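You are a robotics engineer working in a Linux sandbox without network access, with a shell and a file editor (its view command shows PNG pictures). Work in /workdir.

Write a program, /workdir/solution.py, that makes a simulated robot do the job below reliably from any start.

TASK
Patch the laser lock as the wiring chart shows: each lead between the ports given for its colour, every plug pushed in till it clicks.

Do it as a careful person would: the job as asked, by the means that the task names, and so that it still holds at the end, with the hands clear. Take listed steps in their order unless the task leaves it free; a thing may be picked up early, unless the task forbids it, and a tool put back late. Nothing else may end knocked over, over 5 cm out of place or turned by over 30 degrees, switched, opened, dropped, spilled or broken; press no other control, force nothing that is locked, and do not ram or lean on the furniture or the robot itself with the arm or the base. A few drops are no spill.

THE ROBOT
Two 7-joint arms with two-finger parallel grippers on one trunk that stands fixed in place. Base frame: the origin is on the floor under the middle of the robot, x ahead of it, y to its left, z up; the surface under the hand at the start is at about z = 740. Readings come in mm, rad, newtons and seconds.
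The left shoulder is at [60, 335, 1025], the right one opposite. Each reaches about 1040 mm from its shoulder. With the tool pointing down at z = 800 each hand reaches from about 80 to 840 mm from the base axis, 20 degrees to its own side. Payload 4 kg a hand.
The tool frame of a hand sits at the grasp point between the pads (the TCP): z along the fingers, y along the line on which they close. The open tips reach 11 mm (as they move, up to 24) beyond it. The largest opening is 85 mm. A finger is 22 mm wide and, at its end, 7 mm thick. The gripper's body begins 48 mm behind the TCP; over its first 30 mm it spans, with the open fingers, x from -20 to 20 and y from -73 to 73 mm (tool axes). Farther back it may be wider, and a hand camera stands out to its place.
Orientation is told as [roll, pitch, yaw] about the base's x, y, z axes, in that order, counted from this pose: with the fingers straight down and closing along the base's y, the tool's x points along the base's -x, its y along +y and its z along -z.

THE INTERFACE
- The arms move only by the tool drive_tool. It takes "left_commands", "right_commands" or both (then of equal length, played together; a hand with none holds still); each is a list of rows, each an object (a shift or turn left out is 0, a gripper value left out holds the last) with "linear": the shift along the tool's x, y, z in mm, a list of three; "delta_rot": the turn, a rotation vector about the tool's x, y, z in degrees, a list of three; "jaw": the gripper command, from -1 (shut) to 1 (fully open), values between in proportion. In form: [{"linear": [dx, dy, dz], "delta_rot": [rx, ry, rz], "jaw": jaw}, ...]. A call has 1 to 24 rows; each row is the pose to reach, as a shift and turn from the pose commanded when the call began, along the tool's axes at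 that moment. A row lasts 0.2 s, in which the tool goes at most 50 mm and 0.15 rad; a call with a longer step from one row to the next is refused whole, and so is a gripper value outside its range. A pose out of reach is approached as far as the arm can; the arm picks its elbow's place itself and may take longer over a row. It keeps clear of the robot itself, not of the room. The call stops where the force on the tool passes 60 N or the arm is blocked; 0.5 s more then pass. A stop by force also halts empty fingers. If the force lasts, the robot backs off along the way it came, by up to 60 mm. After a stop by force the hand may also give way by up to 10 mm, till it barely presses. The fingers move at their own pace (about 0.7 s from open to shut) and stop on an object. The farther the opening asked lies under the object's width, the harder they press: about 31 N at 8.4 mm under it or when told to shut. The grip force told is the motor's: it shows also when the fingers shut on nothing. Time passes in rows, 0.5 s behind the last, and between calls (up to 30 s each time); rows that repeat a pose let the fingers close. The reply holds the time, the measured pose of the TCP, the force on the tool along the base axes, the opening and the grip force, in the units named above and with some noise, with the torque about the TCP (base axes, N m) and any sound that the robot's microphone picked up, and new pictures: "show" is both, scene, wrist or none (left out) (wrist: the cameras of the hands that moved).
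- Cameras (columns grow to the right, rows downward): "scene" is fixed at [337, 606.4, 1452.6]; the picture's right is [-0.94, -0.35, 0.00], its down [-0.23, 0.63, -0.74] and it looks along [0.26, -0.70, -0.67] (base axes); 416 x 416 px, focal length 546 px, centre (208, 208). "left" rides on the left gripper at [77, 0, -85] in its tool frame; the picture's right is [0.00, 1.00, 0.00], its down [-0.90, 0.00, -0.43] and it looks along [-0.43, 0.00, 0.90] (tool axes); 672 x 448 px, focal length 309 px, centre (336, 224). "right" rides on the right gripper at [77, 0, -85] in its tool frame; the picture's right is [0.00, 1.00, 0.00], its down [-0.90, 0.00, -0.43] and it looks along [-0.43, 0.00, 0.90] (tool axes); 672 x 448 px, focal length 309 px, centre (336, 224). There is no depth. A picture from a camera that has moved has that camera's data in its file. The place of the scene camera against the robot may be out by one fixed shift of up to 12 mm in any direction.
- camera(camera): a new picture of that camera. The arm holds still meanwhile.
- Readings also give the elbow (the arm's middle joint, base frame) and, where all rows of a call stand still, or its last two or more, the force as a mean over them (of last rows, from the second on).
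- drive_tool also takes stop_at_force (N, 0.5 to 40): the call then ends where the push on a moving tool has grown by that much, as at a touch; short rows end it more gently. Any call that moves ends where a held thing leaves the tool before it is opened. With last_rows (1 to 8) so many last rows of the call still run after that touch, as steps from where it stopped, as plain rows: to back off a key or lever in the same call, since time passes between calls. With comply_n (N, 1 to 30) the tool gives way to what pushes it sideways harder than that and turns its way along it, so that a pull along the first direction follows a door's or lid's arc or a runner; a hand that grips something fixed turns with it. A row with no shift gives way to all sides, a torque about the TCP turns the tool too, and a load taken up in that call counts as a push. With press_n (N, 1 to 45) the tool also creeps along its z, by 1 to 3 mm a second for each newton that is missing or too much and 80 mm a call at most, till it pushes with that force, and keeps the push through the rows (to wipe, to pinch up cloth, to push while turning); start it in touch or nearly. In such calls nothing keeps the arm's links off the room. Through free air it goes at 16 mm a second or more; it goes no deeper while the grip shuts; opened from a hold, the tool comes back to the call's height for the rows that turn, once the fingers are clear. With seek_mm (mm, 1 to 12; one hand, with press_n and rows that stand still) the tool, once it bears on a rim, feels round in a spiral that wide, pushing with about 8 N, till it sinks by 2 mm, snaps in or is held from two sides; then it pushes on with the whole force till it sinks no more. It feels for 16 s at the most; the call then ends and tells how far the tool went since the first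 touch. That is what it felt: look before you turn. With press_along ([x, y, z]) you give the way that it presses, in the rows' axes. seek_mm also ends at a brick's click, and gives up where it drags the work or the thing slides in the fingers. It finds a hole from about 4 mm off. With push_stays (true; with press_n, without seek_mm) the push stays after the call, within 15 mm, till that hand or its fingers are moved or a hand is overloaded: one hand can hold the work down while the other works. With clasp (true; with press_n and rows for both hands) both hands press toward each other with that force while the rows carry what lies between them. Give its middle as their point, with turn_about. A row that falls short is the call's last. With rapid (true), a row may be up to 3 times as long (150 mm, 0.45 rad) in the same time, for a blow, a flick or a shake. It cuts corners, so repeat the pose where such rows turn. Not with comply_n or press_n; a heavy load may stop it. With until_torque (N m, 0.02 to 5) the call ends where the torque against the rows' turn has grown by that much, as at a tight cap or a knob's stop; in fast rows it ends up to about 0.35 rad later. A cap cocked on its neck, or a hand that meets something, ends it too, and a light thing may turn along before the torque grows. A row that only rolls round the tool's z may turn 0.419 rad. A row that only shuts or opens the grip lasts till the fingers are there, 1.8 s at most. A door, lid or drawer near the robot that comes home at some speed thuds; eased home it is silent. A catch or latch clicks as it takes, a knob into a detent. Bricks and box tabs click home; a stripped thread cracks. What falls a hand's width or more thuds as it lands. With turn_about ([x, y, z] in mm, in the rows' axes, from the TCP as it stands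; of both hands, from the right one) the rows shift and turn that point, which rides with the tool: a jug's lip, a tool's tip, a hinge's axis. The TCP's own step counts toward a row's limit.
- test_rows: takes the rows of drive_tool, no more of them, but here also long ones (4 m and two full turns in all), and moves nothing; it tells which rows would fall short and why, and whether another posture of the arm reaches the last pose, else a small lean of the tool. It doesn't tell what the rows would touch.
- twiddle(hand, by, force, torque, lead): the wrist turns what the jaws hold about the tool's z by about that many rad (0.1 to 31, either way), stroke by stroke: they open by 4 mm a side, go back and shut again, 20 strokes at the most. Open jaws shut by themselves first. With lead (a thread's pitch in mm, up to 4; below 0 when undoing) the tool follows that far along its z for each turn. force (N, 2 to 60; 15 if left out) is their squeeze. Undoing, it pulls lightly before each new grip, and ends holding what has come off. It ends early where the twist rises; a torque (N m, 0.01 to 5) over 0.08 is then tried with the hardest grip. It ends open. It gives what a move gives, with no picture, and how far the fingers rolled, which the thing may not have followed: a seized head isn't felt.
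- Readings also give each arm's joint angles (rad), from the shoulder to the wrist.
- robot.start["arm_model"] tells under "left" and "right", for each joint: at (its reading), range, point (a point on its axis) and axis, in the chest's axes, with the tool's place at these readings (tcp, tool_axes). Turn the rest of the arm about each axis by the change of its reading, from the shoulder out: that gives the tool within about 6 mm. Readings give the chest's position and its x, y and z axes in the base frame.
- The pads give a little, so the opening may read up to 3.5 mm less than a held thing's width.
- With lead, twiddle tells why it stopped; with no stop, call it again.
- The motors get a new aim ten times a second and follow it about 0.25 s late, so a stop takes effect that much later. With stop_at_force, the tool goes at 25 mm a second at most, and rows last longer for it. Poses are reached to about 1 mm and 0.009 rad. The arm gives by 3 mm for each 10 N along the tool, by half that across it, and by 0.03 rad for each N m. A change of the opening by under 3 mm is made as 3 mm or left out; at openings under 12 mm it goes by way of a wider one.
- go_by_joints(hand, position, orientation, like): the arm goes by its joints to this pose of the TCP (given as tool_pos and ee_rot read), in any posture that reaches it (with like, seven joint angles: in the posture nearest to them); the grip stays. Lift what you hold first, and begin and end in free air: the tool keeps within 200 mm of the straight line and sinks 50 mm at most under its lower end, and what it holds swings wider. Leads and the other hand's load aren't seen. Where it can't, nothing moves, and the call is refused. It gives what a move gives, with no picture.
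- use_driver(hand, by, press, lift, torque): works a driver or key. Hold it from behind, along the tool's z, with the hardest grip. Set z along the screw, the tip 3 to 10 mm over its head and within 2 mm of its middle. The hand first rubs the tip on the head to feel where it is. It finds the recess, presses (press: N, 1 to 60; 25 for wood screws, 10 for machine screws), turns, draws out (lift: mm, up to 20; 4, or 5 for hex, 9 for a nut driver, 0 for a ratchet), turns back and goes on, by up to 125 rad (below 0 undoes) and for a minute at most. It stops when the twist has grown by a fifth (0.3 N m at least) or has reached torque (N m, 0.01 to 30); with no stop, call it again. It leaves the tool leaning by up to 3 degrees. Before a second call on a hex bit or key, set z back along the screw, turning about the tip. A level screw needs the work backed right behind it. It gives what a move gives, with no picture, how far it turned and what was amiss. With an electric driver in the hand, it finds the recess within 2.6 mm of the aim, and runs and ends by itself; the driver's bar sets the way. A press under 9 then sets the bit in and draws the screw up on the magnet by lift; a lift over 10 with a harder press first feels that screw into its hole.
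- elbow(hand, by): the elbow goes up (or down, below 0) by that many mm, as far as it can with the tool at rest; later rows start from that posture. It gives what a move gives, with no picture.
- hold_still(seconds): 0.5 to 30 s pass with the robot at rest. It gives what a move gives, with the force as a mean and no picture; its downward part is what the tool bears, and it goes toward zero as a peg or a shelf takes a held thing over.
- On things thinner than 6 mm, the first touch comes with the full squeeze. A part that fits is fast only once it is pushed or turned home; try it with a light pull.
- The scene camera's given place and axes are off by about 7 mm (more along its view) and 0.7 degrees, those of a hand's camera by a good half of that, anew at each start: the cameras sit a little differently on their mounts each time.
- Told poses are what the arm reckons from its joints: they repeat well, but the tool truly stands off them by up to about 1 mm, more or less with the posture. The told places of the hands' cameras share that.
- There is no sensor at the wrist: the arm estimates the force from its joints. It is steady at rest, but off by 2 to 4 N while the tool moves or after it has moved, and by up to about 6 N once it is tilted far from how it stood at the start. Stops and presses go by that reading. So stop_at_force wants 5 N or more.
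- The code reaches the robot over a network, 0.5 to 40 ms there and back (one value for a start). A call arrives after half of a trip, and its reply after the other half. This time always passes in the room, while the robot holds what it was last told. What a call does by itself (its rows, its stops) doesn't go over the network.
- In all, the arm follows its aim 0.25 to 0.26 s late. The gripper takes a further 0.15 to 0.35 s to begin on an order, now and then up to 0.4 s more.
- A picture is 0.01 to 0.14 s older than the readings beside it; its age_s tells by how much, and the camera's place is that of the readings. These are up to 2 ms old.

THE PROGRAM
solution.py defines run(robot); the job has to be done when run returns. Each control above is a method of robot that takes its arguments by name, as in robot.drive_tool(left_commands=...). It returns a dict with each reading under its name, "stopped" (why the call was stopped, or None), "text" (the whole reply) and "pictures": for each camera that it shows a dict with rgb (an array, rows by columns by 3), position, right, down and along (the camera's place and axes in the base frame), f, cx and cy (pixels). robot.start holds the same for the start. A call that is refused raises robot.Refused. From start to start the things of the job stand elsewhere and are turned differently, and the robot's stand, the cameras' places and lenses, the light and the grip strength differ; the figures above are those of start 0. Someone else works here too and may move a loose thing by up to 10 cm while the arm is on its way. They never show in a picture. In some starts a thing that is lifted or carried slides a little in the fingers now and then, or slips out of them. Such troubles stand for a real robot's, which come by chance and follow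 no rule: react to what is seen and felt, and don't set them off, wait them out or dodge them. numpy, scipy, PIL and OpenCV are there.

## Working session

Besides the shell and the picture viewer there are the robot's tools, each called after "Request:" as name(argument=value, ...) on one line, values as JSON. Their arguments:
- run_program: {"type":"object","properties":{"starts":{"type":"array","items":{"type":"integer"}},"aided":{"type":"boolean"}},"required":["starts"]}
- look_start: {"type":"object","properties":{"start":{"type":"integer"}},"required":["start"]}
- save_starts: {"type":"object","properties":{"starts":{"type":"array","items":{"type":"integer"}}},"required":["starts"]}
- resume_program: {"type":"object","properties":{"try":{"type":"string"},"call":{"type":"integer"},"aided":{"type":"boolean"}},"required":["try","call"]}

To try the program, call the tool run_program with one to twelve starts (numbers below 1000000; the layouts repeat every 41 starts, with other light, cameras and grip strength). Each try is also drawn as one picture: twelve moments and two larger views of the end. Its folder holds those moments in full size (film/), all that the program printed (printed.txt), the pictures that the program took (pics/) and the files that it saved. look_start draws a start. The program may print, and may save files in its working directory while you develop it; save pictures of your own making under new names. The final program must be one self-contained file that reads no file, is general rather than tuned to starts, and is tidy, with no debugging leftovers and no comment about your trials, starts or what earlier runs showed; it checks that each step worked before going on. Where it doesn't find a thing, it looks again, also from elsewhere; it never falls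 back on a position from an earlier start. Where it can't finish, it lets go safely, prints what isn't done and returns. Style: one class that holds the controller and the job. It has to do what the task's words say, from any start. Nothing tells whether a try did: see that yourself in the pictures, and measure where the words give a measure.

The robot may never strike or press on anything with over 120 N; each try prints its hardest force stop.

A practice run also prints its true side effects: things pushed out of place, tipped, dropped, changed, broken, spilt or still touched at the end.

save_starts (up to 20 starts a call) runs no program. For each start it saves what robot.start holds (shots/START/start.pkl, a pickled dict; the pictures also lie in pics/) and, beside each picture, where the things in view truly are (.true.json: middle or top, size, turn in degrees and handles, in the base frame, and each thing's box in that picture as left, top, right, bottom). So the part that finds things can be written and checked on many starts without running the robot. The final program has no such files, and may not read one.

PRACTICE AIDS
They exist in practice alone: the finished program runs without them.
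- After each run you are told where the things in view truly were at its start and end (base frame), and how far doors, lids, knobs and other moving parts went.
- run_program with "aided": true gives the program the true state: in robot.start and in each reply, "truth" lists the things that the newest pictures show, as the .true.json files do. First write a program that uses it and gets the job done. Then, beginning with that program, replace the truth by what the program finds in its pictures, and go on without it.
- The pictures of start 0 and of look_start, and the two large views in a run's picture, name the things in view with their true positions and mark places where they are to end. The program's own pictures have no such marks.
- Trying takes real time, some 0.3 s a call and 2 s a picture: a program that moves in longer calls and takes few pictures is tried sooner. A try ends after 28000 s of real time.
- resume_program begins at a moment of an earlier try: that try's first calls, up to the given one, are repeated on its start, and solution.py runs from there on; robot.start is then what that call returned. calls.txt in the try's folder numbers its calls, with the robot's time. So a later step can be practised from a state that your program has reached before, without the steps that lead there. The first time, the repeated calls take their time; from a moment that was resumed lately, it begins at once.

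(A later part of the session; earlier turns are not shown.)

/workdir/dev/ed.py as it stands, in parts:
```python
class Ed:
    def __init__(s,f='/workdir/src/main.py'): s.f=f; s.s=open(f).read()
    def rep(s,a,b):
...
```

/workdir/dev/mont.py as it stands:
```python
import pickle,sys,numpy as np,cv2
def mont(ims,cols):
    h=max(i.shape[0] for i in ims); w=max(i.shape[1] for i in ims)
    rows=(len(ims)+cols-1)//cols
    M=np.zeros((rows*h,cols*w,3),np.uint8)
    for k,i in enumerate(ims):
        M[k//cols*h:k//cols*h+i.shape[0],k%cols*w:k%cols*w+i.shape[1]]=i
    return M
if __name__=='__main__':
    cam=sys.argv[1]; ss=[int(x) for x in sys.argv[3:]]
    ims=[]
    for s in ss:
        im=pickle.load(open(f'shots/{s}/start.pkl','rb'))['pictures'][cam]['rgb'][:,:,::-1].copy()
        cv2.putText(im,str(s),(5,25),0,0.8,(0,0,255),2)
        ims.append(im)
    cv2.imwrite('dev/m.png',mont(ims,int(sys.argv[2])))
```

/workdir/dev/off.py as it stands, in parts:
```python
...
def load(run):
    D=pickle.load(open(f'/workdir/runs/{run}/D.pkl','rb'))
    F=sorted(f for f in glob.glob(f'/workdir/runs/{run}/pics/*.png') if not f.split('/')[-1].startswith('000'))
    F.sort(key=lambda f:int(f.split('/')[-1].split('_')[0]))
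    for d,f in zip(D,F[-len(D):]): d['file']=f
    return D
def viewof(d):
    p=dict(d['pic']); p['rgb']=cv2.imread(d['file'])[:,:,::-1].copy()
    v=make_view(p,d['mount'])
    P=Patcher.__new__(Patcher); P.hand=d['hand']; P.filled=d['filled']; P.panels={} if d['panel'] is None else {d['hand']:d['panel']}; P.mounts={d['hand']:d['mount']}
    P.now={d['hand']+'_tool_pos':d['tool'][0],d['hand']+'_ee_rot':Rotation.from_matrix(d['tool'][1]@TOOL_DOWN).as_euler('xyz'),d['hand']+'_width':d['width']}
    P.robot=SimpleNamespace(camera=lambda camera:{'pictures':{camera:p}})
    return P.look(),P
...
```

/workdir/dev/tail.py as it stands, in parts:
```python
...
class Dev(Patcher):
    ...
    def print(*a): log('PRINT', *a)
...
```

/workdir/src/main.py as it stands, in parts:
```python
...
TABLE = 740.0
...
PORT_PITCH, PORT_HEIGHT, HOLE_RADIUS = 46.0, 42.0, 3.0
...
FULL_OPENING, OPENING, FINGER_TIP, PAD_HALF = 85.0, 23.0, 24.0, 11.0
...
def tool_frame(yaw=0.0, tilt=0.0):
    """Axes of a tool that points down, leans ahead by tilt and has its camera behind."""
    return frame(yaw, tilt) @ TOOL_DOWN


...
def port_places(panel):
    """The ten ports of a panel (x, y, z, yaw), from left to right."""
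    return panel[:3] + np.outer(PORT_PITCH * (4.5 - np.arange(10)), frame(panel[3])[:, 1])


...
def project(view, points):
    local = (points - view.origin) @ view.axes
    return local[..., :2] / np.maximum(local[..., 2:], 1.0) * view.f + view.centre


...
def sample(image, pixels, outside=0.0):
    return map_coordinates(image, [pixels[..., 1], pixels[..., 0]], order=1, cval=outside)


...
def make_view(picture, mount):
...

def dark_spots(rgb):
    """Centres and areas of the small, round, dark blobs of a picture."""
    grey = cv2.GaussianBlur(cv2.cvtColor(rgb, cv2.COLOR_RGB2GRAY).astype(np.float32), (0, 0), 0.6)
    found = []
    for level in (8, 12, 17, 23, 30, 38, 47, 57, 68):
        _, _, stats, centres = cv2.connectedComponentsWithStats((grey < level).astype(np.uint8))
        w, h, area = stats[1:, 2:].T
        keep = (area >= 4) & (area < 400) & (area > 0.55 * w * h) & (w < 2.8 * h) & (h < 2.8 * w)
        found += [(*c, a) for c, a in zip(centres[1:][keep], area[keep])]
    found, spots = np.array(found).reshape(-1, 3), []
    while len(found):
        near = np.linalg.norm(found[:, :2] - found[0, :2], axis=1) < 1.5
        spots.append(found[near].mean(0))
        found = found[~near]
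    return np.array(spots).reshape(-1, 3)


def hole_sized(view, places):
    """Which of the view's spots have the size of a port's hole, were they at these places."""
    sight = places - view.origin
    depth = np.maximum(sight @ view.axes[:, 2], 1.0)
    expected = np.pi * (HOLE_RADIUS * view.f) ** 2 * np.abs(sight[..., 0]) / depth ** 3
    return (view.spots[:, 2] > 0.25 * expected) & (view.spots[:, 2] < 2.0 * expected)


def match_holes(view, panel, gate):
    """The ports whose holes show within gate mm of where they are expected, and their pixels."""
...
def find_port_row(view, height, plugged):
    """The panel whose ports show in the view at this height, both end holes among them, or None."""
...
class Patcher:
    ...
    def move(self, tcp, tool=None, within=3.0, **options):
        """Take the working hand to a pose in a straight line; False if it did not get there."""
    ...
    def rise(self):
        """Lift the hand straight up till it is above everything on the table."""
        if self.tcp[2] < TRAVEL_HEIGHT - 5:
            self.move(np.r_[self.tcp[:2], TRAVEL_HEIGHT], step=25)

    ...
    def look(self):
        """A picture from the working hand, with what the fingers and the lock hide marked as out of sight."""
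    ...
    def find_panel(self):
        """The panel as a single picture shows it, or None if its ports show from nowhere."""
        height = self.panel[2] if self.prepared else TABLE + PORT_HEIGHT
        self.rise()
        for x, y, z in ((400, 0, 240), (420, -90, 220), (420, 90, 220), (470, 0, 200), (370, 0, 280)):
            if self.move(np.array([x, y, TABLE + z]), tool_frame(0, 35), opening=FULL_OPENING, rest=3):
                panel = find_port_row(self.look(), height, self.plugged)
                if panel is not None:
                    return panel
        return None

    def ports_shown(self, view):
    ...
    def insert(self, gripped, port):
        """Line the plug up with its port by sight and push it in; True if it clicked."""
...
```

View /tmp/a.png

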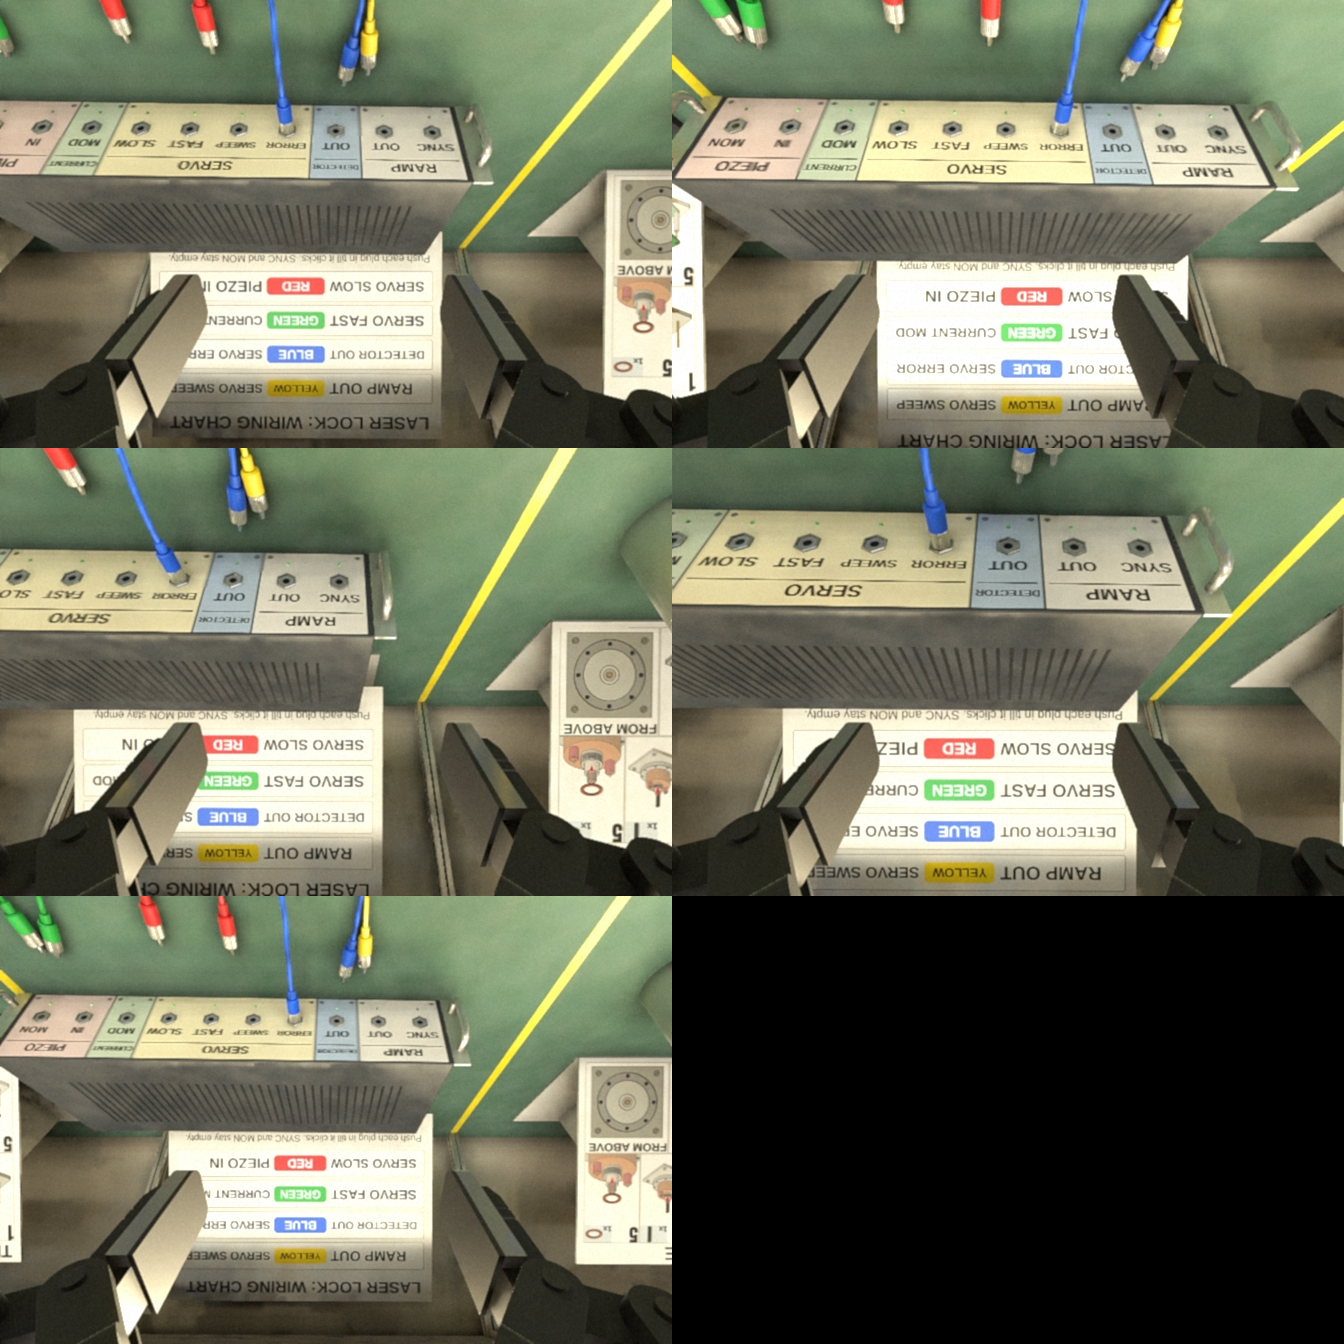

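```bash
cd /workdir; cat > /tmp/fn.py <<'E'
import sys; sys.path.insert(0,'/workdir/dev')
from off import *
D=load('040_start146')
for d in D:
    if d['tag']=='find_panel' and d['panel'] is not None:
        v,P=viewof(d)
        pl=port_places(d['panel']); uv=project(v,pl)
        if uv[:,0].min()<3 or uv[:,0].max()>668: continue
        grey=cv2.GaussianBlur(cv2.cvtColor(v.rgb,cv2.COLOR_RGB2GRAY).astype(np.float32),(0,0),0.6)
        out=[]
        for k in range(10):
            m=np.linalg.norm(v.spots[:,:2]-uv[k],axis=1); i=m.argmin()
            x,y=np.round(uv[k]).astype(int)
            out.append(f"{m[i]:.0f}/{v.spots[i,2]:.0f}/{int(hole_sized(v,pl[k])[i])}/{grey[y-2:y+3,x-2:x+3].min():.0f}")
        print(d['call'],d['hand'][0],d['tool'][0],*out)
E
python3 /tmp/fn.py
```

```text
48 l [399.9  -0.2 980.8] 0/13/1/16 0/13/1/11 0/13/1/11 0/11/1/13 1/12/1/17 1/12/1/18 1/12/1/19 1/12/1/19 1/16/1/21 1/16/1/29
73 l [400.4  -0.3 980.7] 0/11/1/21 0/10/1/16 0/11/1/16 2/5/0/57 1/11/1/23 1/11/1/24 1/10/1/24 1/11/1/23 1/13/1/28 1/14/1/35
84 l [399.9   0.3 980.8] 0/11/1/19 0/10/1/17 0/11/1/16 1/10/1/18 1/11/1/20 1/11/1/24 1/11/1/24 1/12/1/24 1/15/1/26 1/13/1/34
88 l [400.3   0.1 979.7] 0/10/1/20 0/11/1/17 1/11/1/15 1/12/1/16 1/12/1/20 1/11/1/24 1/11/1/22 1/11/1/24 1/12/1/27 1/13/1/36
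107 l [399.8  -0.4 980.3] 0/12/1/16 0/12/1/13 0/11/1/12 0/12/1/15 0/12/1/15 0/12/1/18 0/13/1/21 0/12/1/20 0/15/1/23 0/14/1/28
126 l [399.8   0.3 980.2] 0/11/1/22 0/10/1/17 0/11/1/23 0/10/1/20 0/11/1/20 0/10/1/23 0/10/1/25 0/10/1/26 1/11/1/27 1/12/1/33
145 l [400.2   0.4 979.8] 0/11/1/20 0/11/1/16 1/12/1/15 1/12/1/14 1/12/1/18 1/13/1/20 1/12/1/19 1/13/1/21 1/13/1/25 1/14/1/32
173 l [400.6  -0.4 980. ] 0/12/1/16 0/13/1/12 0/12/1/12 47/12/1/107 1/13/1/17 1/13/1/19 1/12/1/18 1/14/1/19 1/15/1/23 1/16/1/30
195 r [419.5 -90.2 960.7] 0/11/1/35 1/10/1/30 1/10/1/28 52/10/1/139 0/12/1/24 0/12/1/23 0/12/1/27 0/11/1/25 0/11/1/27 0/10/1/57
211 r [420.6 -89.6 959.1] 0/9/1/40 1/9/1/36 0/10/1/26 53/10/1/154 0/9/1/23 0/10/1/27 0/10/1/26 0/11/1/28 0/9/1/32 55/9/1/62
217 r [ 371.     0.4 1020.1] 0/6/1/40 0/6/1/38 1/6/1/41 41/6/1/145 0/6/1/42 0/7/1/41 0/6/1/41 0/5/1/47 0/8/1/44 43/8/1/67
234 r [420.1 -90.  959.8] 0/14/1/37 0/9/1/33 0/11/1/26 53/11/1/127 0/12/1/21 0/11/1/22 0/10/1/26 0/12/1/26 0/13/1/29 0/10/1/55
251 r [419.5 -89.9 959.4] 1/11/1/34 0/10/1/28 0/12/1/31 30/5/0/147 0/11/1/21 0/12/1/25 0/10/1/27 0/11/1/27 0/11/1/30 0/11/1/58
267 r [420.1 -90.6 960.4] 1/12/1/35 1/10/1/32 1/10/1/31 52/10/1/139 0/11/1/18 0/11/1/23 0/11/1/26 0/11/1/24 0/12/1/26 1/8/1/51
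279 r [420.8 -90.  959.4] 0/10/1/37 0/11/1/32 0/10/1/36 38/4/0/139 0/9/1/24 0/11/1/23 0/12/1/30 0/10/1/27 0/10/1/31 0/7/1/59
311 r [419.9 -89.5 959.7] 0/10/1/42 0/9/1/38 0/9/1/36 53/9/1/152 0/10/1/23 53/10/1/151 0/10/1/27 0/11/1/29 0/11/1/31 1/6/0/58
317 r [ 369.7   -0.3 1019.5] 0/7/1/36 0/5/1/42 0/5/1/38 36/5/1/149 0/6/1/39 42/6/1/139 0/7/1/40 0/6/1/42 0/7/1/45 43/7/1/66
348 r [420.4 -90.3 959.7] 1/11/1/38 0/11/1/32 0/11/1/34 30/6/0/157 1/11/1/24 53/11/1/135 0/10/1/26 31/5/0/137 0/11/1/28 1/9/1/59
377 r [419.5 -90.7 959.8] 0/9/1/41 0/9/1/39 0/9/1/34 53/9/1/159 0/10/1/25 32/6/0/151 0/9/1/31 54/9/1/143 54/4/0/142 1/4/0/61
383 r [ 369.8   -0.2 1019.6] 1/6/1/43 0/4/0/46 1/6/1/43 41/6/1/160 0/6/1/45 42/6/1/153 0/5/1/45 42/5/1/133 85/5/1/133 71/12/1/70
414 r [420.  -89.9 959.4] 1/10/1/36 1/9/1/30 1/10/1/36 53/10/1/146 1/11/1/21 53/11/1/140 107/11/1/130 108/7/1/131 54/7/1/135 1/7/1/56
445 r [419.7 -90.  959.7] 1/10/1/38 0/10/1/31 1/10/1/44 52/10/1/158 80/9/1/165 37/9/1/135 45/9/1/142 92/9/1/141 54/6/0/118 1/6/0/63
451 r [ 369.8   -0.4 1019.8] 0/4/1/47 1/4/0/45 0/5/1/44 41/5/1/152 83/5/1/165 125/5/1/171 161/8/1/138 125/5/1/141 92/5/1/131 71/5/1/77
484 r [419.9 -89.8 959.9] 0/9/1/40 0/10/1/35 52/10/1/123 105/10/1/153 159/10/1/159 212/10/1/147 162/6/0/139 108/6/0/141 54/6/0/143 1/6/0/58
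490 r [ 370.5   -0.4 1020.2] 0/6/1/37 0/6/1/41 41/6/1/127 44/33/1/145 26/33/1/123 54/33/1/143 90/4/0/137 75/4/0/129 43/5/1/124 0/5/1/64
525 r [419.7 -89.9 959.8] 1/11/1/36 52/11/1/148 68/7/1/129 31/7/1/142 33/12/1/149 52/39/1/130 36/8/1/137 43/8/1/136 55/10/1/137 0/10/1/55
```

```bash
cd /workdir; nproc; cat > /tmp/ds.py <<'E'
import sys,os; sys.path.insert(0,'/workdir/dev')
from off import *
import main
from multiprocessing import Pool
def spots2(rgb):
    grey = cv2.GaussianBlur(cv2.cvtColor(rgb, cv2.COLOR_RGB2GRAY).astype(np.float32), (0, 0), 0.6)
    found = []
    for level in (8, 12, 17, 23, 30, 38, 47, 57, 68, 80, 93, 107):
        _, _, stats, centres = cv2.connectedComponentsWithStats((grey < level).astype(np.uint8))
        w, h, area = stats[1:, 2:].T
        keep = (area >= 4) & (area < 400) & (area > 0.55 * w * h) & (w < 2.8 * h) & (h < 2.8 * w)
        found += [(*c, a, level) for c, a in zip(centres[1:][keep], area[keep])]
    found, spots = np.array(found).reshape(-1, 4), []
    while len(found):
        near = np.linalg.norm(found[:, :2] - found[0, :2], axis=1) < 1.5
        spots.append(found[near & (found[:, 3] <= max(68, 1.4 * found[0, 3])), :3].mean(0))
        found = found[~near]
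    return np.array(spots).reshape(-1, 3)
W={1:'yellow',4:'yellow',2:'blue',3:'blue',5:'green',7:'green',6:'red',8:'red'}
def job(run):
    try: D=load(run)
    except Exception as e: return run,[]
    R=[]
    for d in D:
        if d['tag'] not in('find_panel','inspect','insert') or d['panel'] is None or not d['mount'].any(): continue
        p=dict(d['pic']); p['rgb']=cv2.imread(d['file'])[:,:,::-1].copy()
        v=make_view(p,d['mount']); pl=port_places(d['panel']); uv=project(v,pl)
        ins=(uv[:,0]>4)&(uv[:,0]<667)&(uv[:,1]>4)&(uv[:,1]<443)
        plugged={k:W[k] for k in d['filled']}
        res=[]
        for sp in (v.spots,spots2(v.rgb)):
            v.spots=sp
            ports,px=match_holes(v,d['panel'],4.0)
            row=None
            if d['tag']=='find_panel' and ins.all():
                r=find_port_row(v,d['panel'][2],plugged); row=99 if r is None else np.linalg.norm(port_places(r)-pl,axis=1).max()
            res.append((dict(zip(ports,px)),row,len(sp)))
        R.append((d['call'],d['tag'],ins,set(d['filled']),res))
    return run,R
if __name__=='__main__':
    runs=[os.path.basename(r) for k in sys.argv[1:] for r in sorted(glob.glob(f'/workdir/runs/{k}_*'))]
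    with Pool(os.cpu_count()) as P: out=P.map(job,runs)
    pickle.dump(out,open('/tmp/ds.pkl','wb'))
    for tag in('find_panel','inspect','insert'):
        n=a=b=fa=fb=0; sh=[]
        for run,R in out:
            for call,t,ins,filled,res in R:
                if t!=tag: continue
                op=[k for k in range(10) if ins[k] and k not in filled]; n+=len(op)
                a+=sum(k in res[0][0] for k in op); b+=sum(k in res[1][0] for k in op)
                fa+=sum(k in res[0][0] for k in filled); fb+=sum(k in res[1][0] for k in filled)
                sh+=[np.linalg.norm(res[0][0][k]-res[1][0][k]) for k in op if k in res[0][0] and k in res[1][0]]
                if res[0][1] is not None and (res[0][1]>3 or res[1][1]>3): print(run,call,'row',round(res[0][1],1),round(res[1][1],1))
        print(tag,'open',n,'found',a,b,'false',fa,fb,'shift',np.percentile(sh,[50,90,99,100]).round(2).tolist())
E
time python3 /tmp/ds.py 039 040 032 031
```

```text
2
039_start64 192 row 0.5 99
040_start109 51 row 99 0.9
040_start109 101 row 99 99
040_start109 146 row 99 0.4
040_start109 169 row 99 0.9
040_start109 192 row 0.5 99
040_start109 211 row 99 0.5
040_start109 242 row 99 0.6
040_start109 277 row 99 0.5
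040_start109 338 row 99 0.9
040_start109 373 row 99 0.8
040_start109 407 row 99 0.6
040_start146 211 row 99 0.2
040_start146 217 row 99 0.4
040_start146 311 row 99 0.1
040_start146 317 row 99 0.3
040_start146 377 row 99 0.1
040_start146 383 row 99 0.3
040_start146 445 row 99 0.2
040_start146 451 row 99 0.6
040_start146 484 row 99 0.2
032_start54 557 row 7.4 7.4
find_panel open 3046 found 3007 3025 false 0 54 shift [0.0, 0.0, 0.05, 0.32]
inspect open 281 found 244 258 false 2 65 shift [0.0, 0.0, 0.27, 0.34]
insert open 1358 found 984 985 false 2 2 shift [0.0, 0.0, 0.0, 0.82]
real	0m44.976s
user	1m19.598s
sys	0m1.459s
```

```bash
cd /workdir; cat dev/ed.py; python3 - <<'E'
import sys; sys.path.insert(0,'/workdir/dev')
p='/workdir/src/main.py'; s=open(p).read()
def rep(a,b):
    global s
    assert s.count(a)==1,a
    s=s.replace(a,b)
rep('''def dark_spots(rgb):
    """Centres and areas of the small, round, dark blobs of a picture."""
    grey = cv2.GaussianBlur(cv2.cvtColor(rgb, cv2.COLOR_RGB2GRAY).astype(np.float32), (0, 0), 0.6)
''','''def dark_spots(rgb, gain=1.0):
    """Centres and areas of the small, round, dark blobs of a picture; a lower gain takes in paler ones."""
    grey = gain * cv2.GaussianBlur(cv2.cvtColor(rgb, cv2.COLOR_RGB2GRAY).astype(np.float32), (0, 0), 0.6)
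''')
rep('''        height = self.panel[2] if self.prepared else TABLE + PORT_HEIGHT
        self.rise()
        for x, y, z in ((400, 0, 240), (420, -90, 220), (420, 90, 220), (470, 0, 200), (370, 0, 280)):
            if self.move(np.array([x, y, TABLE + z]), tool_frame(0, 35), opening=FULL_OPENING, rest=3):
                panel = find_port_row(self.look(), height, self.plugged)
                if panel is not None:
                    return panel
        return None
''','''        middle, height = self.panel[1:3] if self.prepared else (0.0, TABLE + PORT_HEIGHT)
        self.rise()
        for x, y, z in ((400, np.clip(middle, -70, 70), 240), (420, -90, 220), (420, 90, 220),
                        (470, 0, 200), (370, 0, 280)):
            if self.move(np.array([x, y, TABLE + z]), tool_frame(0, 35), opening=FULL_OPENING, rest=3):
                view = self.look()
                for gain in (1.0, 0.8, 0.65):
                    view.spots = dark_spots(view.rgb, gain)
                    panel = find_port_row(view, height, self.plugged)
                    if panel is not None:
                        return panel
        return None
''')
open(p,'w').write(s)
E
cat > /tmp/ds2.py <<'E'
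import sys,os; sys.path.insert(0,'/workdir/dev')
from off import *
from multiprocessing import Pool
W={1:'yellow',4:'yellow',2:'blue',3:'blue',5:'green',7:'green',6:'red',8:'red'}
def job(run):
    try: D=load(run)
    except Exception as e: return run,[]
    R=[]
    for d in D:
        if d['tag']!='find_panel' or d['panel'] is None or not d['mount'].any(): continue
        p=dict(d['pic']); p['rgb']=cv2.imread(d['file'])[:,:,::-1].copy()
        v=make_view(p,d['mount']); pl=port_places(d['panel']); uv=project(v,pl)
        ins=((uv[:,0]>2)&(uv[:,0]<669)&(uv[:,1]>4)&(uv[:,1]<443)).all()
        plugged={k:W[k] for k in d['filled']}
        res=[]
        for g in (1,.8,.65):
            v.spots=dark_spots(v.rgb,g)
            r=find_port_row(v,d['panel'][2],plugged); res.append(99 if r is None else round(float(np.linalg.norm(port_places(r)-pl,axis=1).max()),1))
        R.append((d['call'],ins,res))
    return run,R
if __name__=='__main__':
    runs=[os.path.basename(r) for k in sys.argv[1:] for r in sorted(glob.glob(f'/workdir/runs/{k}_*'))]
    with Pool(2) as P: out=P.map(job,runs)
    n=0
    for run,R in out:
        for c,ins,res in R:
            n+=1
            if (ins and max(res)>3) or (not ins and min(res)<99): print(run,c,ins,res)
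    print(n)
E
time python3 /tmp/ds2.py 039 040 032 031
```

```text
class Ed:
    def __init__(s,f='/workdir/src/main.py'): s.f=f; s.s=open(f).read()
    def rep(s,a,b):
        assert s.s.count(a)==1,(s.s.count(a),a)
        s.s=s.s.replace(a,b)
    def between(s,a,b,new):
        assert s.s.count(a)==1,(s.s.count(a),a)
        i=s.s.index(a); j=s.s.index(b,i+1)
        s.s=s.s[:i]+new+s.s[j:]
    def save(s): open(s.f,'w').write(s.s)
039_start59 193 True [0.3, 0.3, 99]
039_start59 209 True [0.3, 0.3, 99]
039_start59 236 True [0.3, 0.2, 22.8]
039_start59 265 True [0.5, 0.4, 99]
039_start62 55 True [1.0, 1.1, 99]
039_start62 83 True [0.8, 1.0, 99]
039_start62 112 True [0.8, 99, 99]
039_start62 140 True [0.7, 99, 99]
039_start62 171 True [0.6, 0.4, 99]
039_start63 165 True [0.4, 0.4, 99]
039_start63 221 True [0.5, 0.5, 99]
039_start63 248 True [0.3, 0.3, 18.1]
039_start64 44 True [0.2, 0.3, 99]
039_start64 73 True [0.2, 0.2, 99]
039_start64 103 True [0.2, 0.2, 99]
039_start64 133 True [0.4, 0.5, 99]
039_start64 161 False [0.4, 0.5, 0.8]
039_start64 192 True [0.5, 0.6, 99]
039_start64 223 True [0.2, 0.2, 99]
039_start64 251 False [99, 99, 6.3]
039_start64 284 False [99, 99, 4.7]
039_start64 286 True [0.1, 0.1, 99]
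039_start66 197 True [0.5, 0.8, 99]
039_start66 225 True [0.8, 0.8, 99]
039_start67 55 True [0.5, 0.6, 99]
039_start67 83 True [0.5, 0.7, 99]
039_start67 111 True [0.5, 0.6, 99]
039_start67 139 True [0.4, 99, 99]
039_start67 157 True [0.5, 0.4, 99]
039_start67 184 True [1.0, 0.8, 99]
039_start67 212 True [0.4, 0.4, 99]
039_start67 239 True [0.7, 0.4, 99]
039_start67 267 True [0.6, 0.8, 99]
039_start68 55 True [1.5, 1.4, 99]
039_start68 84 True [1.8, 1.9, 99]
039_start68 111 True [1.2, 99, 99]
039_start68 142 True [1.6, 99, 99]
039_start68 172 True [0.9, 0.5, 99]
039_start69 86 True [0.5, 0.5, 99]
039_start70 56 True [0.3, 0.4, 99]
039_start70 84 True [0.4, 0.4, 99]
039_start70 113 True [0.3, 0.6, 99]
039_start70 226 True [0.3, 0.2, 32.5]
040_start107 46 True [1.0, 1.1, 99]
040_start107 72 True [1.2, 1.1, 99]
040_start107 83 True [0.9, 1.0, 99]
040_start107 87 True [0.9, 0.9, 99]
040_start107 115 True [1.0, 1.0, 99]
040_start107 134 True [0.7, 0.6, 99]
040_start107 153 True [1.4, 1.4, 99]
040_start107 183 True [0.8, 0.9, 99]
040_start107 213 True [1.0, 1.0, 99]
040_start107 241 True [0.9, 1.0, 99]
040_start107 281 True [1.1, 1.0, 99]
040_start107 400 True [0.9, 0.8, 27.9]
040_start108 165 True [0.5, 0.5, 99]
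040_start108 212 True [1.1, 1.1, 99]
040_start108 225 True [0.8, 0.8, 99]
040_start109 51 True [99, 0.8, 0.7]
040_start109 101 True [99, 0.4, 99]
040_start109 118 True [0.7, 0.7, 99]
040_start109 146 True [99, 0.6, 0.3]
040_start109 169 True [99, 0.8, 0.9]
040_start109 192 True [0.5, 0.5, 99]
040_start109 211 True [99, 0.8, 0.6]
040_start109 242 True [99, 0.6, 0.5]
040_start109 277 True [99, 0.5, 0.4]
040_start109 338 True [99, 0.9, 1.1]
040_start109 373 True [99, 1.1, 0.9]
040_start109 407 True [99, 0.4, 0.7]
040_start110 73 True [0.4, 0.4, 99]
040_start110 86 True [0.4, 0.4, 99]
040_start110 113 True [0.4, 0.6, 99]
040_start110 151 True [0.4, 0.5, 99]
040_start110 243 True [0.3, 0.2, 99]
040_start110 263 True [0.3, 0.3, 99]
040_start110 305 True [0.1, 0.1, 99]
040_start110 360 True [0.2, 0.3, 99]
040_start110 388 True [0.4, 0.5, 19.1]
040_start111 46 True [1.1, 1.1, 99]
040_start111 91 True [1.5, 1.7, 20.3]
040_start111 106 True [1.4, 1.3, 99]
040_start111 164 True [1.3, 1.3, 99]
040_start111 183 True [1.5, 1.5, 99]
040_start111 212 True [1.1, 1.3, 99]
040_start111 279 True [1.6, 1.6, 99]
040_start111 305 True [1.4, 1.4, 99]
040_start111 333 True [0.2, 0.2, 3.4]
040_start111 361 True [0.4, 0.5, 99]
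040_start111 402 True [1.4, 1.5, 99]
040_start138 53 True [0.7, 0.7, 99]
040_start138 68 True [1.0, 1.0, 99]
040_start138 88 True [1.0, 0.9, 99]
040_start138 135 True [0.7, 0.7, 99]
040_start138 164 True [0.4, 0.2, 99]
040_start138 184 True [0.5, 0.5, 99]
040_start138 203 True [0.2, 0.3, 99]
040_start138 222 True [0.4, 0.6, 99]
040_start138 250 True [0.7, 0.6, 99]
040_start138 277 True [0.3, 0.5, 99]
040_start138 290 True [0.4, 0.4, 99]
040_start138 321 True [0.9, 0.7, 99]
040_start138 355 True [0.3, 0.2, 25.5]
040_start138 371 True [0.4, 0.3, 99]
040_start138 403 True [0.2, 0.3, 99]
040_start146 209 False [99, 99, 46.3]
040_start146 211 True [99, 0.3, 0.2]
040_start146 217 True [99, 0.2, 0.2]
040_start146 311 True [99, 0.2, 0.2]
040_start146 317 True [99, 0.5, 0.1]
040_start146 377 True [99, 0.2, 0.1]
040_start146 383 True [99, 0.3, 0.3]
040_start146 445 True [99, 0.3, 0.3]
040_start146 451 True [99, 0.6, 0.7]
040_start146 484 True [99, 0.1, 0.2]
032_start47 57 True [0.6, 0.7, 99]
032_start47 85 True [0.5, 0.4, 99]
032_start47 141 True [0.6, 0.6, 99]
032_start47 169 True [0.7, 1.1, 99]
032_start47 200 True [0.6, 99, 99]
032_start47 232 True [0.6, 99, 24.6]
032_start47 260 True [0.3, 99, 99]
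032_start48 56 True [0.4, 0.4, 99]
032_start48 84 True [0.3, 0.2, 99]
032_start48 155 True [0.5, 0.5, 99]
032_start48 184 True [0.4, 0.4, 33.7]
032_start48 211 True [0.3, 0.2, 33.2]
032_start48 239 True [0.8, 0.6, 99]
032_start51 54 True [0.3, 0.5, 99]
032_start51 111 True [1.6, 1.6, 99]
032_start51 137 True [1.1, 1.1, 99]
032_start51 194 True [1.3, 1.3, 99]
032_start51 224 True [0.2, 0.5, 99]
032_start51 255 True [0.3, 0.2, 99]
032_start52 54 True [0.3, 0.3, 99]
032_start52 109 True [0.3, 0.3, 99]
032_start52 138 True [0.1, 0.2, 99]
032_start52 166 True [0.5, 0.6, 99]
032_start52 224 True [0.7, 0.7, 99]
032_start54 83 True [0.6, 0.6, 99]
032_start54 138 True [0.4, 0.7, 99]
032_start54 165 True [0.2, 0.5, 99]
032_start54 193 True [0.5, 0.6, 99]
032_start54 220 True [0.5, 0.7, 25.4]
032_start54 248 True [0.2, 0.5, 99]
032_start54 276 True [0.2, 0.4, 99]
032_start54 304 True [0.3, 0.4, 99]
032_start54 332 True [0.5, 0.4, 99]
032_start54 360 True [0.7, 0.6, 99]
032_start54 388 True [0.4, 0.3, 99]
032_start54 416 True [0.1, 0.4, 99]
032_start54 444 True [0.9, 99, 99]
032_start54 472 True [0.9, 1.1, 99]
032_start54 500 True [0.6, 1.0, 99]
032_start54 557 True [7.4, 7.2, 32.7]
032_start55 86 True [0.5, 0.3, 99]
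032_start55 116 True [0.2, 0.3, 99]
032_start55 146 True [1.1, 0.9, 99]
032_start55 176 True [0.9, 0.7, 99]
032_start55 204 True [1.2, 0.9, 99]
032_start55 232 True [0.9, 0.7, 99]
032_start55 260 True [0.7, 0.9, 99]
032_start57 57 True [0.2, 0.1, 99]
032_start57 87 True [0.4, 0.4, 99]
032_start57 115 True [0.3, 0.3, 99]
032_start57 144 True [0.4, 0.4, 99]
032_start57 173 True [0.7, 0.7, 99]
032_start57 203 True [0.5, 0.4, 99]
032_start57 232 True [0.3, 0.1, 99]
032_start57 261 True [0.3, 0.4, 6.9]
031_start100 73 True [0.6, 0.6, 99]
031_start100 87 True [0.5, 0.7, 99]
031_start100 106 True [0.2, 0.2, 99]
031_start100 126 True [0.2, 0.4, 99]
031_start100 155 True [0.4, 0.4, 99]
031_start100 184 True [0.2, 0.1, 99]
031_start100 213 True [0.3, 0.1, 99]
031_start100 232 True [0.4, 0.1, 99]
031_start100 261 True [0.5, 0.3, 99]
031_start100 280 True [0.5, 0.5, 99]
031_start100 308 True [0.7, 0.7, 99]
031_start100 338 True [0.7, 0.6, 99]
031_start100 369 True [0.7, 0.3, 23.3]
031_start101 46 True [0.6, 0.8, 99]
031_start101 65 True [0.7, 0.6, 99]
031_start101 84 True [0.6, 0.6, 99]
031_start101 110 True [0.4, 0.5, 99]
031_start101 126 True [0.6, 0.6, 99]
031_start101 146 True [0.7, 0.9, 99]
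031_start101 166 True [0.7, 0.7, 99]
031_start101 195 True [0.7, 1.0, 99]
031_start101 222 True [0.7, 0.9, 99]
031_start101 250 True [0.9, 1.0, 99]
031_start101 261 True [0.4, 0.3, 99]
031_start101 265 True [0.6, 0.4, 99]
031_start101 293 True [0.6, 0.7, 99]
031_start101 325 True [0.7, 19.5, 99]
031_start101 339 True [0.7, 0.6, 99]
031_start101 381 True [0.7, 0.3, 99]
031_start101 415 True [1.0, 0.7, 99]
031_start101 445 True [1.0, 1.1, 99]
031_start102 67 True [0.4, 0.4, 99]
031_start102 86 True [0.3, 0.3, 99]
031_start102 105 True [0.2, 0.3, 99]
031_start102 134 True [0.2, 0.2, 99]
031_start102 153 True [0.0, 0.1, 99]
031_start102 172 True [0.2, 0.1, 99]
031_start102 201 True [0.2, 0.2, 99]
031_start102 221 True [0.1, 0.2, 99]
031_start102 250 True [0.6, 0.4, 99]
031_start102 277 True [0.4, 0.4, 99]
031_start102 309 True [0.1, 0.1, 99]
031_start102 338 True [0.4, 0.4, 99]
031_start102 353 True [0.2, 0.2, 99]
031_start102 380 True [0.4, 0.4, 99]
031_start103 46 True [0.4, 99, 99]
031_start103 72 True [0.2, 44.9, 99]
031_start103 89 True [0.2, 99, 99]
031_start103 108 True [0.2, 99, 99]
031_start103 137 True [0.3, 2.3, 99]
031_start103 156 True [0.3, 0.4, 99]
031_start103 184 True [0.4, 0.5, 99]
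031_start103 213 True [0.5, 99, 99]
031_start103 233 True [0.6, 99, 99]
031_start103 261 True [0.3, 0.4, 99]
031_start103 290 True [0.4, 22.2, 99]
031_start103 306 True [0.3, 99, 99]
031_start103 326 True [0.2, 99, 99]
031_start103 354 True [0.6, 4.2, 99]
031_start103 382 True [0.2, 0.2, 99]
031_start105 53 False [0.8, 0.8, 99]
031_start105 68 False [0.6, 0.6, 99]
031_start105 96 False [0.2, 0.2, 0.2]
031_start105 123 False [1.1, 1.2, 99]
031_start105 238 True [0.5, 0.6, 99]
031_start105 355 True [0.7, 0.7, 25.4]
031_start105 372 True [0.4, 0.5, 99]
031_start105 464 True [0.7, 0.7, 99]
031_start105 526 True [0.8, 0.8, 99]
031_start105 557 True [0.6, 0.6, 99]
031_start105 678 True [0.8, 0.8, 99]
519
real	0m33.314s
user	1m3.646s
sys	0m0.651s
```

```bash
cd /workdir; cp src/v10.py src/main.py; cat > /tmp/ds3.py <<'E'
import sys,os; sys.path.insert(0,'/workdir/dev')
from off import *
def job(run):
    try: D=load(run)
    except Exception as e: return
    for hand in('left','right'):
      for d in D:
        if d['tag']!='find_panel' or d['panel'] is None or not d['mount'].any() or d['hand']!=hand: continue
        p=dict(d['pic']); p['rgb']=cv2.imread(d['file'])[:,:,::-1].copy()
        v=make_view(p,d['mount']); pl=port_places(d['panel']); uv=project(v,pl)
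        grey=cv2.GaussianBlur(cv2.cvtColor(v.rgb,cv2.COLOR_RGB2GRAY).astype(np.float32),(0,0),0.6)
        mins=[];ring=[];bg=[];crops=[]
        for k in range(10):
            x,y=np.round(uv[k]).astype(int)
            if k in d['filled'] or not(12<x<659): continue
            mins.append(grey[y-2:y+3,x-2:x+3].min())
            a=np.linspace(0,6.28,16); ring.append(np.median(sample(grey,uv[k]+np.c_[4.3*np.cos(a),3.2*np.sin(a)])))
            bg.append(np.median(grey[y-12:y+13,x-12:x+13]))
            crops.append(v.rgb[y-10:y+11,x-11:x+12])
        print(run[4:],hand[0],'min %d..%d ring %d..%d bg %d..%d  pic med %d p90 %d'%(min(mins),max(mins),min(ring),max(ring),min(bg),max(bg),np.median(grey),np.percentile(grey,90)), 'ratio %.2f'%max(np.array(mins)/ring))
        C.append((np.mean(bg),np.hstack([crops[0],crops[len(crops)//2],crops[-1]])))
        break
C=[]
for k in sys.argv[1:]:
    for r in sorted(glob.glob(f'/workdir/runs/{k}_*')): job(os.path.basename(r))
C=[c for _,c in sorted(C,key=lambda c:c[0])]
while len(C)%4: C.append(C[0]*0)
im=np.vstack([np.hstack(C[i:i+4]) for i in range(0,len(C),4)])
cv2.imwrite('/tmp/a.png',cv2.resize(im[:,:,::-1],None,fx=3,fy=3,interpolation=cv2.INTER_CUBIC))
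E
python3 /tmp/ds3.py 039 040 032 031 | sort -k8 -n | awk 'NR<=14 || NR%4==0 || NR>62'
```

```text
start103 l min 10..31 ring 70..82 bg 104..129  pic med 79 p90 160 ratio 0.45
start105 l min 17..59 ring 78..85 bg 104..146  pic med 88 p90 166 ratio 0.70
start47 r min 8..15 ring 72..85 bg 105..130  pic med 86 p90 163 ratio 0.21
start68 l min 19..51 ring 76..94 bg 110..155  pic med 93 p90 188 ratio 0.67
start138 l min 8..38 ring 72..90 bg 111..142  pic med 96 p90 175 ratio 0.53
start57 r min 8..21 ring 81..83 bg 112..136  pic med 82 p90 174 ratio 0.27
start67 r min 12..16 ring 74..88 bg 114..137  pic med 89 p90 165 ratio 0.19
start57 l min 8..18 ring 81..96 bg 116..146  pic med 85 p90 173 ratio 0.21
start48 r min 9..18 ring 81..98 bg 117..154  pic med 84 p90 174 ratio 0.23
start102 l min 10..25 ring 85..94 bg 119..141  pic med 89 p90 179 ratio 0.28
start100 l min 13..21 ring 78..91 bg 120..145  pic med 89 p90 182 ratio 0.28
start101 l min 8..21 ring 80..91 bg 121..148  pic med 88 p90 178 ratio 0.27
start51 l min 18..23 ring 83..92 bg 121..147  pic med 90 p90 168 ratio 0.25
start54 r min 26..32 ring 75..88 bg 122..138  pic med 92 p90 171 ratio 0.42
start47 l min 20..26 ring 84..100 bg 124..154  pic med 103 p90 195 ratio 0.31
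start103 r min 13..39 ring 85..92 bg 125..147  pic med 90 p90 179 ratio 0.46
start69 l min 20..28 ring 81..104 bg 127..163  pic med 99 p90 194 ratio 0.29
start68 r min 8..59 ring 89..122 bg 129..162  pic med 92 p90 192 ratio 0.60
start48 l min 24..33 ring 87..107 bg 130..173  pic med 97 p90 194 ratio 0.36
start66 r min 24..29 ring 88..98 bg 132..142  pic med 103 p90 186 ratio 0.30
start59 l min 24..33 ring 90..97 bg 133..157  pic med 107 p90 195 ratio 0.37
start100 r min 28..35 ring 89..101 bg 138..164  pic med 98 p90 188 ratio 0.40
start52 l min 26..37 ring 90..109 bg 141..180  pic med 107 p90 205 ratio 0.35
start69 r min 20..33 ring 101..114 bg 142..179  pic med 108 p90 211 ratio 0.33
start59 r min 15..20 ring 93..109 bg 143..171  pic med 106 p90 202 ratio 0.21
start65 l min 15..26 ring 93..106 bg 147..162  pic med 114 p90 216 ratio 0.28
start50 l min 19..34 ring 102..125 bg 151..194  pic med 115 p90 226 ratio 0.30
start58 l min 18..26 ring 100..112 bg 151..174  pic med 112 p90 198 ratio 0.25
start58 r min 21..28 ring 100..113 bg 151..180  pic med 116 p90 215 ratio 0.27
start50 r min 16..26 ring 105..116 bg 154..184  pic med 107 p90 219 ratio 0.24
start63 l min 20..32 ring 108..120 bg 155..193  pic med 116 p90 215 ratio 0.30
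start65 r min 18..28 ring 107..137 bg 155..200  pic med 123 p90 233 ratio 0.27
start56 l min 26..31 ring 114..124 bg 157..193  pic med 130 p90 219 ratio 0.28
start146 r min 22..39 ring 110..120 bg 165..195  pic med 117 p90 226 ratio 0.36
start56 r min 23..27 ring 111..120 bg 167..187  pic med 123 p90 223 ratio 0.25
start60 l min 18..31 ring 114..131 bg 168..203  pic med 119 p90 226 ratio 0.27
start49 l min 23..54 ring 111..138 bg 173..213  pic med 135 p90 229 ratio 0.49
start109 r min 19..71 ring 110..137 bg 178..198  pic med 122 p90 233 ratio 0.64
start60 r min 19..27 ring 122..146 bg 185..215  pic med 125 p90 233 ratio 0.22
start49 r min 25..54 ring 124..136 bg 192..209  pic med 132 p90 232 ratio 0.44
```

View /tmp/a.png

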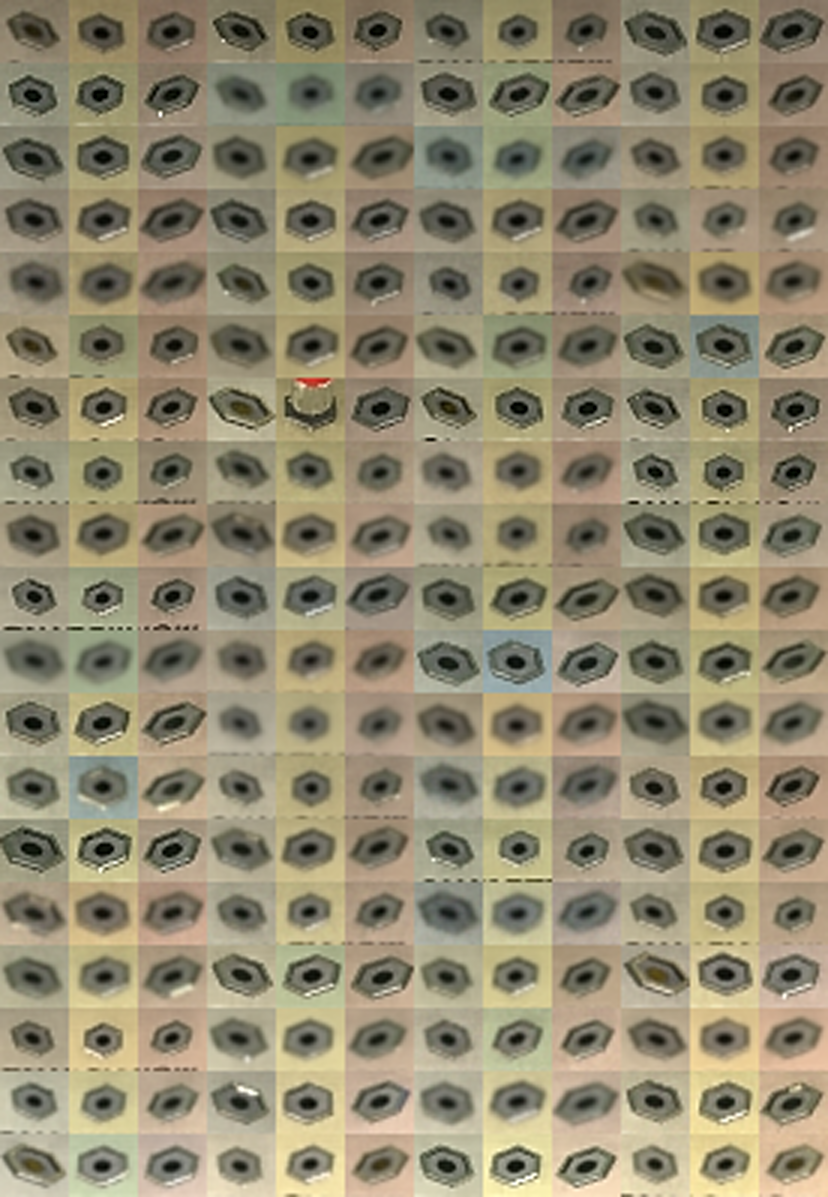

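```bash
cd /workdir; cat > /tmp/ds4.py <<'E'
import sys,os; sys.path.insert(0,'/workdir/dev')
from off import *
from multiprocessing import Pool
W={1:'yellow',4:'yellow',2:'blue',3:'blue',5:'green',7:'green',6:'red',8:'red'}
def sp(grey):
    grey = cv2.GaussianBlur(grey.astype(np.float32), (0, 0), 0.6)
    found = []
    for level in (8, 12, 17, 23, 30, 38, 47, 57, 68):
        _, _, stats, centres = cv2.connectedComponentsWithStats((grey < level).astype(np.uint8))
        w, h, area = stats[1:, 2:].T
        keep = (area >= 4) & (area < 400) & (area > 0.55 * w * h) & (w < 2.8 * h) & (h < 2.8 * w)
        found += [(*c, a) for c, a in zip(centres[1:][keep], area[keep])]
    found, spots = np.array(found).reshape(-1, 3), []
    while len(found):
        near = np.linalg.norm(found[:, :2] - found[0, :2], axis=1) < 1.5
        spots.append(found[near].mean(0))
        found = found[~near]
    return np.array(spots).reshape(-1, 3)
def variants(rgb):
    g=cv2.cvtColor(rgb,cv2.COLOR_RGB2GRAY).astype(np.float32)
    b=rgb[...,2].astype(np.float32)
    yield 'now',g
    for k in(165,180,195): yield f'p{k}',g*k/np.percentile(g,90)
    for k in(165,180,195): yield f'b{k}',b*k/np.percentile(b,90)
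def job(run):
    try: D=load(run)
    except Exception as e: return run,[]
    R=[]
    ref={}
    for d in D:
        if d['panel'] is not None and d['mount'].any(): ref.setdefault(d['hand'],d)
    for d in D:
        if d['tag']!='find_panel': continue
        init=not d['mount'].any()
        if d['hand'] not in ref: continue
        panel=ref[d['hand']]['panel'] if init else d['panel']
        p=dict(d['pic']); p['rgb']=cv2.imread(d['file'])[:,:,::-1].copy()
        v=make_view(p,d['mount']); pl=port_places(panel); uv=project(v,pl)
        ins=((uv[:,0]>6)&(uv[:,0]<665)&(uv[:,1]>4)&(uv[:,1]<443)).all()
        plugged={k:W[k] for k in d['filled']}
        res={}
        for name,g in variants(v.rgb):
            v.spots=sp(g)
            r=find_port_row(v,panel[2],plugged); res[name]=-1 if r is None else round(float(np.linalg.norm(port_places(r)-pl,axis=1).max()),1)
        R.append((d['call'],ins,init,res))
    return run,R
if __name__=='__main__':
    runs=[os.path.basename(r) for k in sys.argv[1:] for r in sorted(glob.glob(f'/workdir/runs/{k}_*'))]
    with Pool(2) as P: out=P.map(job,runs)
    rows=[(run,*r) for run,R in out for r in R]
    print(len(rows))
    for name in rows[0][4]:
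        print(name,'missed',sum(r[2] and r[4][name]<0 for r in rows),'wrong',[(r[0][:3]+r[0][9:],r[1],r[4][name]) for r in rows if r[4][name]>(16 if r[3] else 3)])
E
time python3 /tmp/ds4.py 039 040 032 031
```

```text
561
now missed 23 wrong [('03254', 557, 7.4)]
p165 missed 2 wrong [('03254', 557, 7.5)]
p180 missed 3 wrong [('03254', 557, 7.3), ('031102', 4, 50.1)]
p195 missed 3 wrong [('040109', 373, 17.5), ('03254', 557, 7.4)]
b165 missed 1 wrong [('03964', 4, 41.9), ('040146', 209, 46.4), ('03254', 557, 8.0), ('031102', 4, 49.9)]
b180 missed 2 wrong [('03254', 557, 8.1)]
b195 missed 2 wrong [('03254', 557, 7.9), ('031102', 4, 49.9)]
real	0m49.103s
user	1m35.009s
sys	0m0.749s
```

```bash
cd /workdir; cat > /tmp/ds5.py <<'E'
import sys; sys.path.insert(0,'/tmp'); sys.argv=sys.argv[:1]
from ds4 import *
ims=[]
for run,call,name in(('031_start102',4,'p180'),('039_start64',4,'b165'),('040_start146',209,'b165'),('040_start109',373,'p195')):
    d=[d for d in load(run) if d['call']==call][0]
    p=dict(d['pic']); p['rgb']=cv2.imread(d['file'])[:,:,::-1].copy()
    v=make_view(p,d['mount']); v.spots=sp(dict(variants(v.rgb))[name])
    r=find_port_row(v,782,{k:W[k] for k in d['filled']})
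    im=v.rgb[:,:,::-1].copy()
    if r is not None:
      for u in project(v,port_places(r)): cv2.circle(im,tuple(np.round(u).astype(int).tolist()),9,(255,0,255),1)
    ims.append(cv2.resize(im[40:260],None,fx=1.6,fy=1.6,interpolation=cv2.INTER_CUBIC))
cv2.imwrite('/tmp/a.png',np.vstack(ims))
E
python3 /tmp/ds5.py
```

```text
(no output)
```

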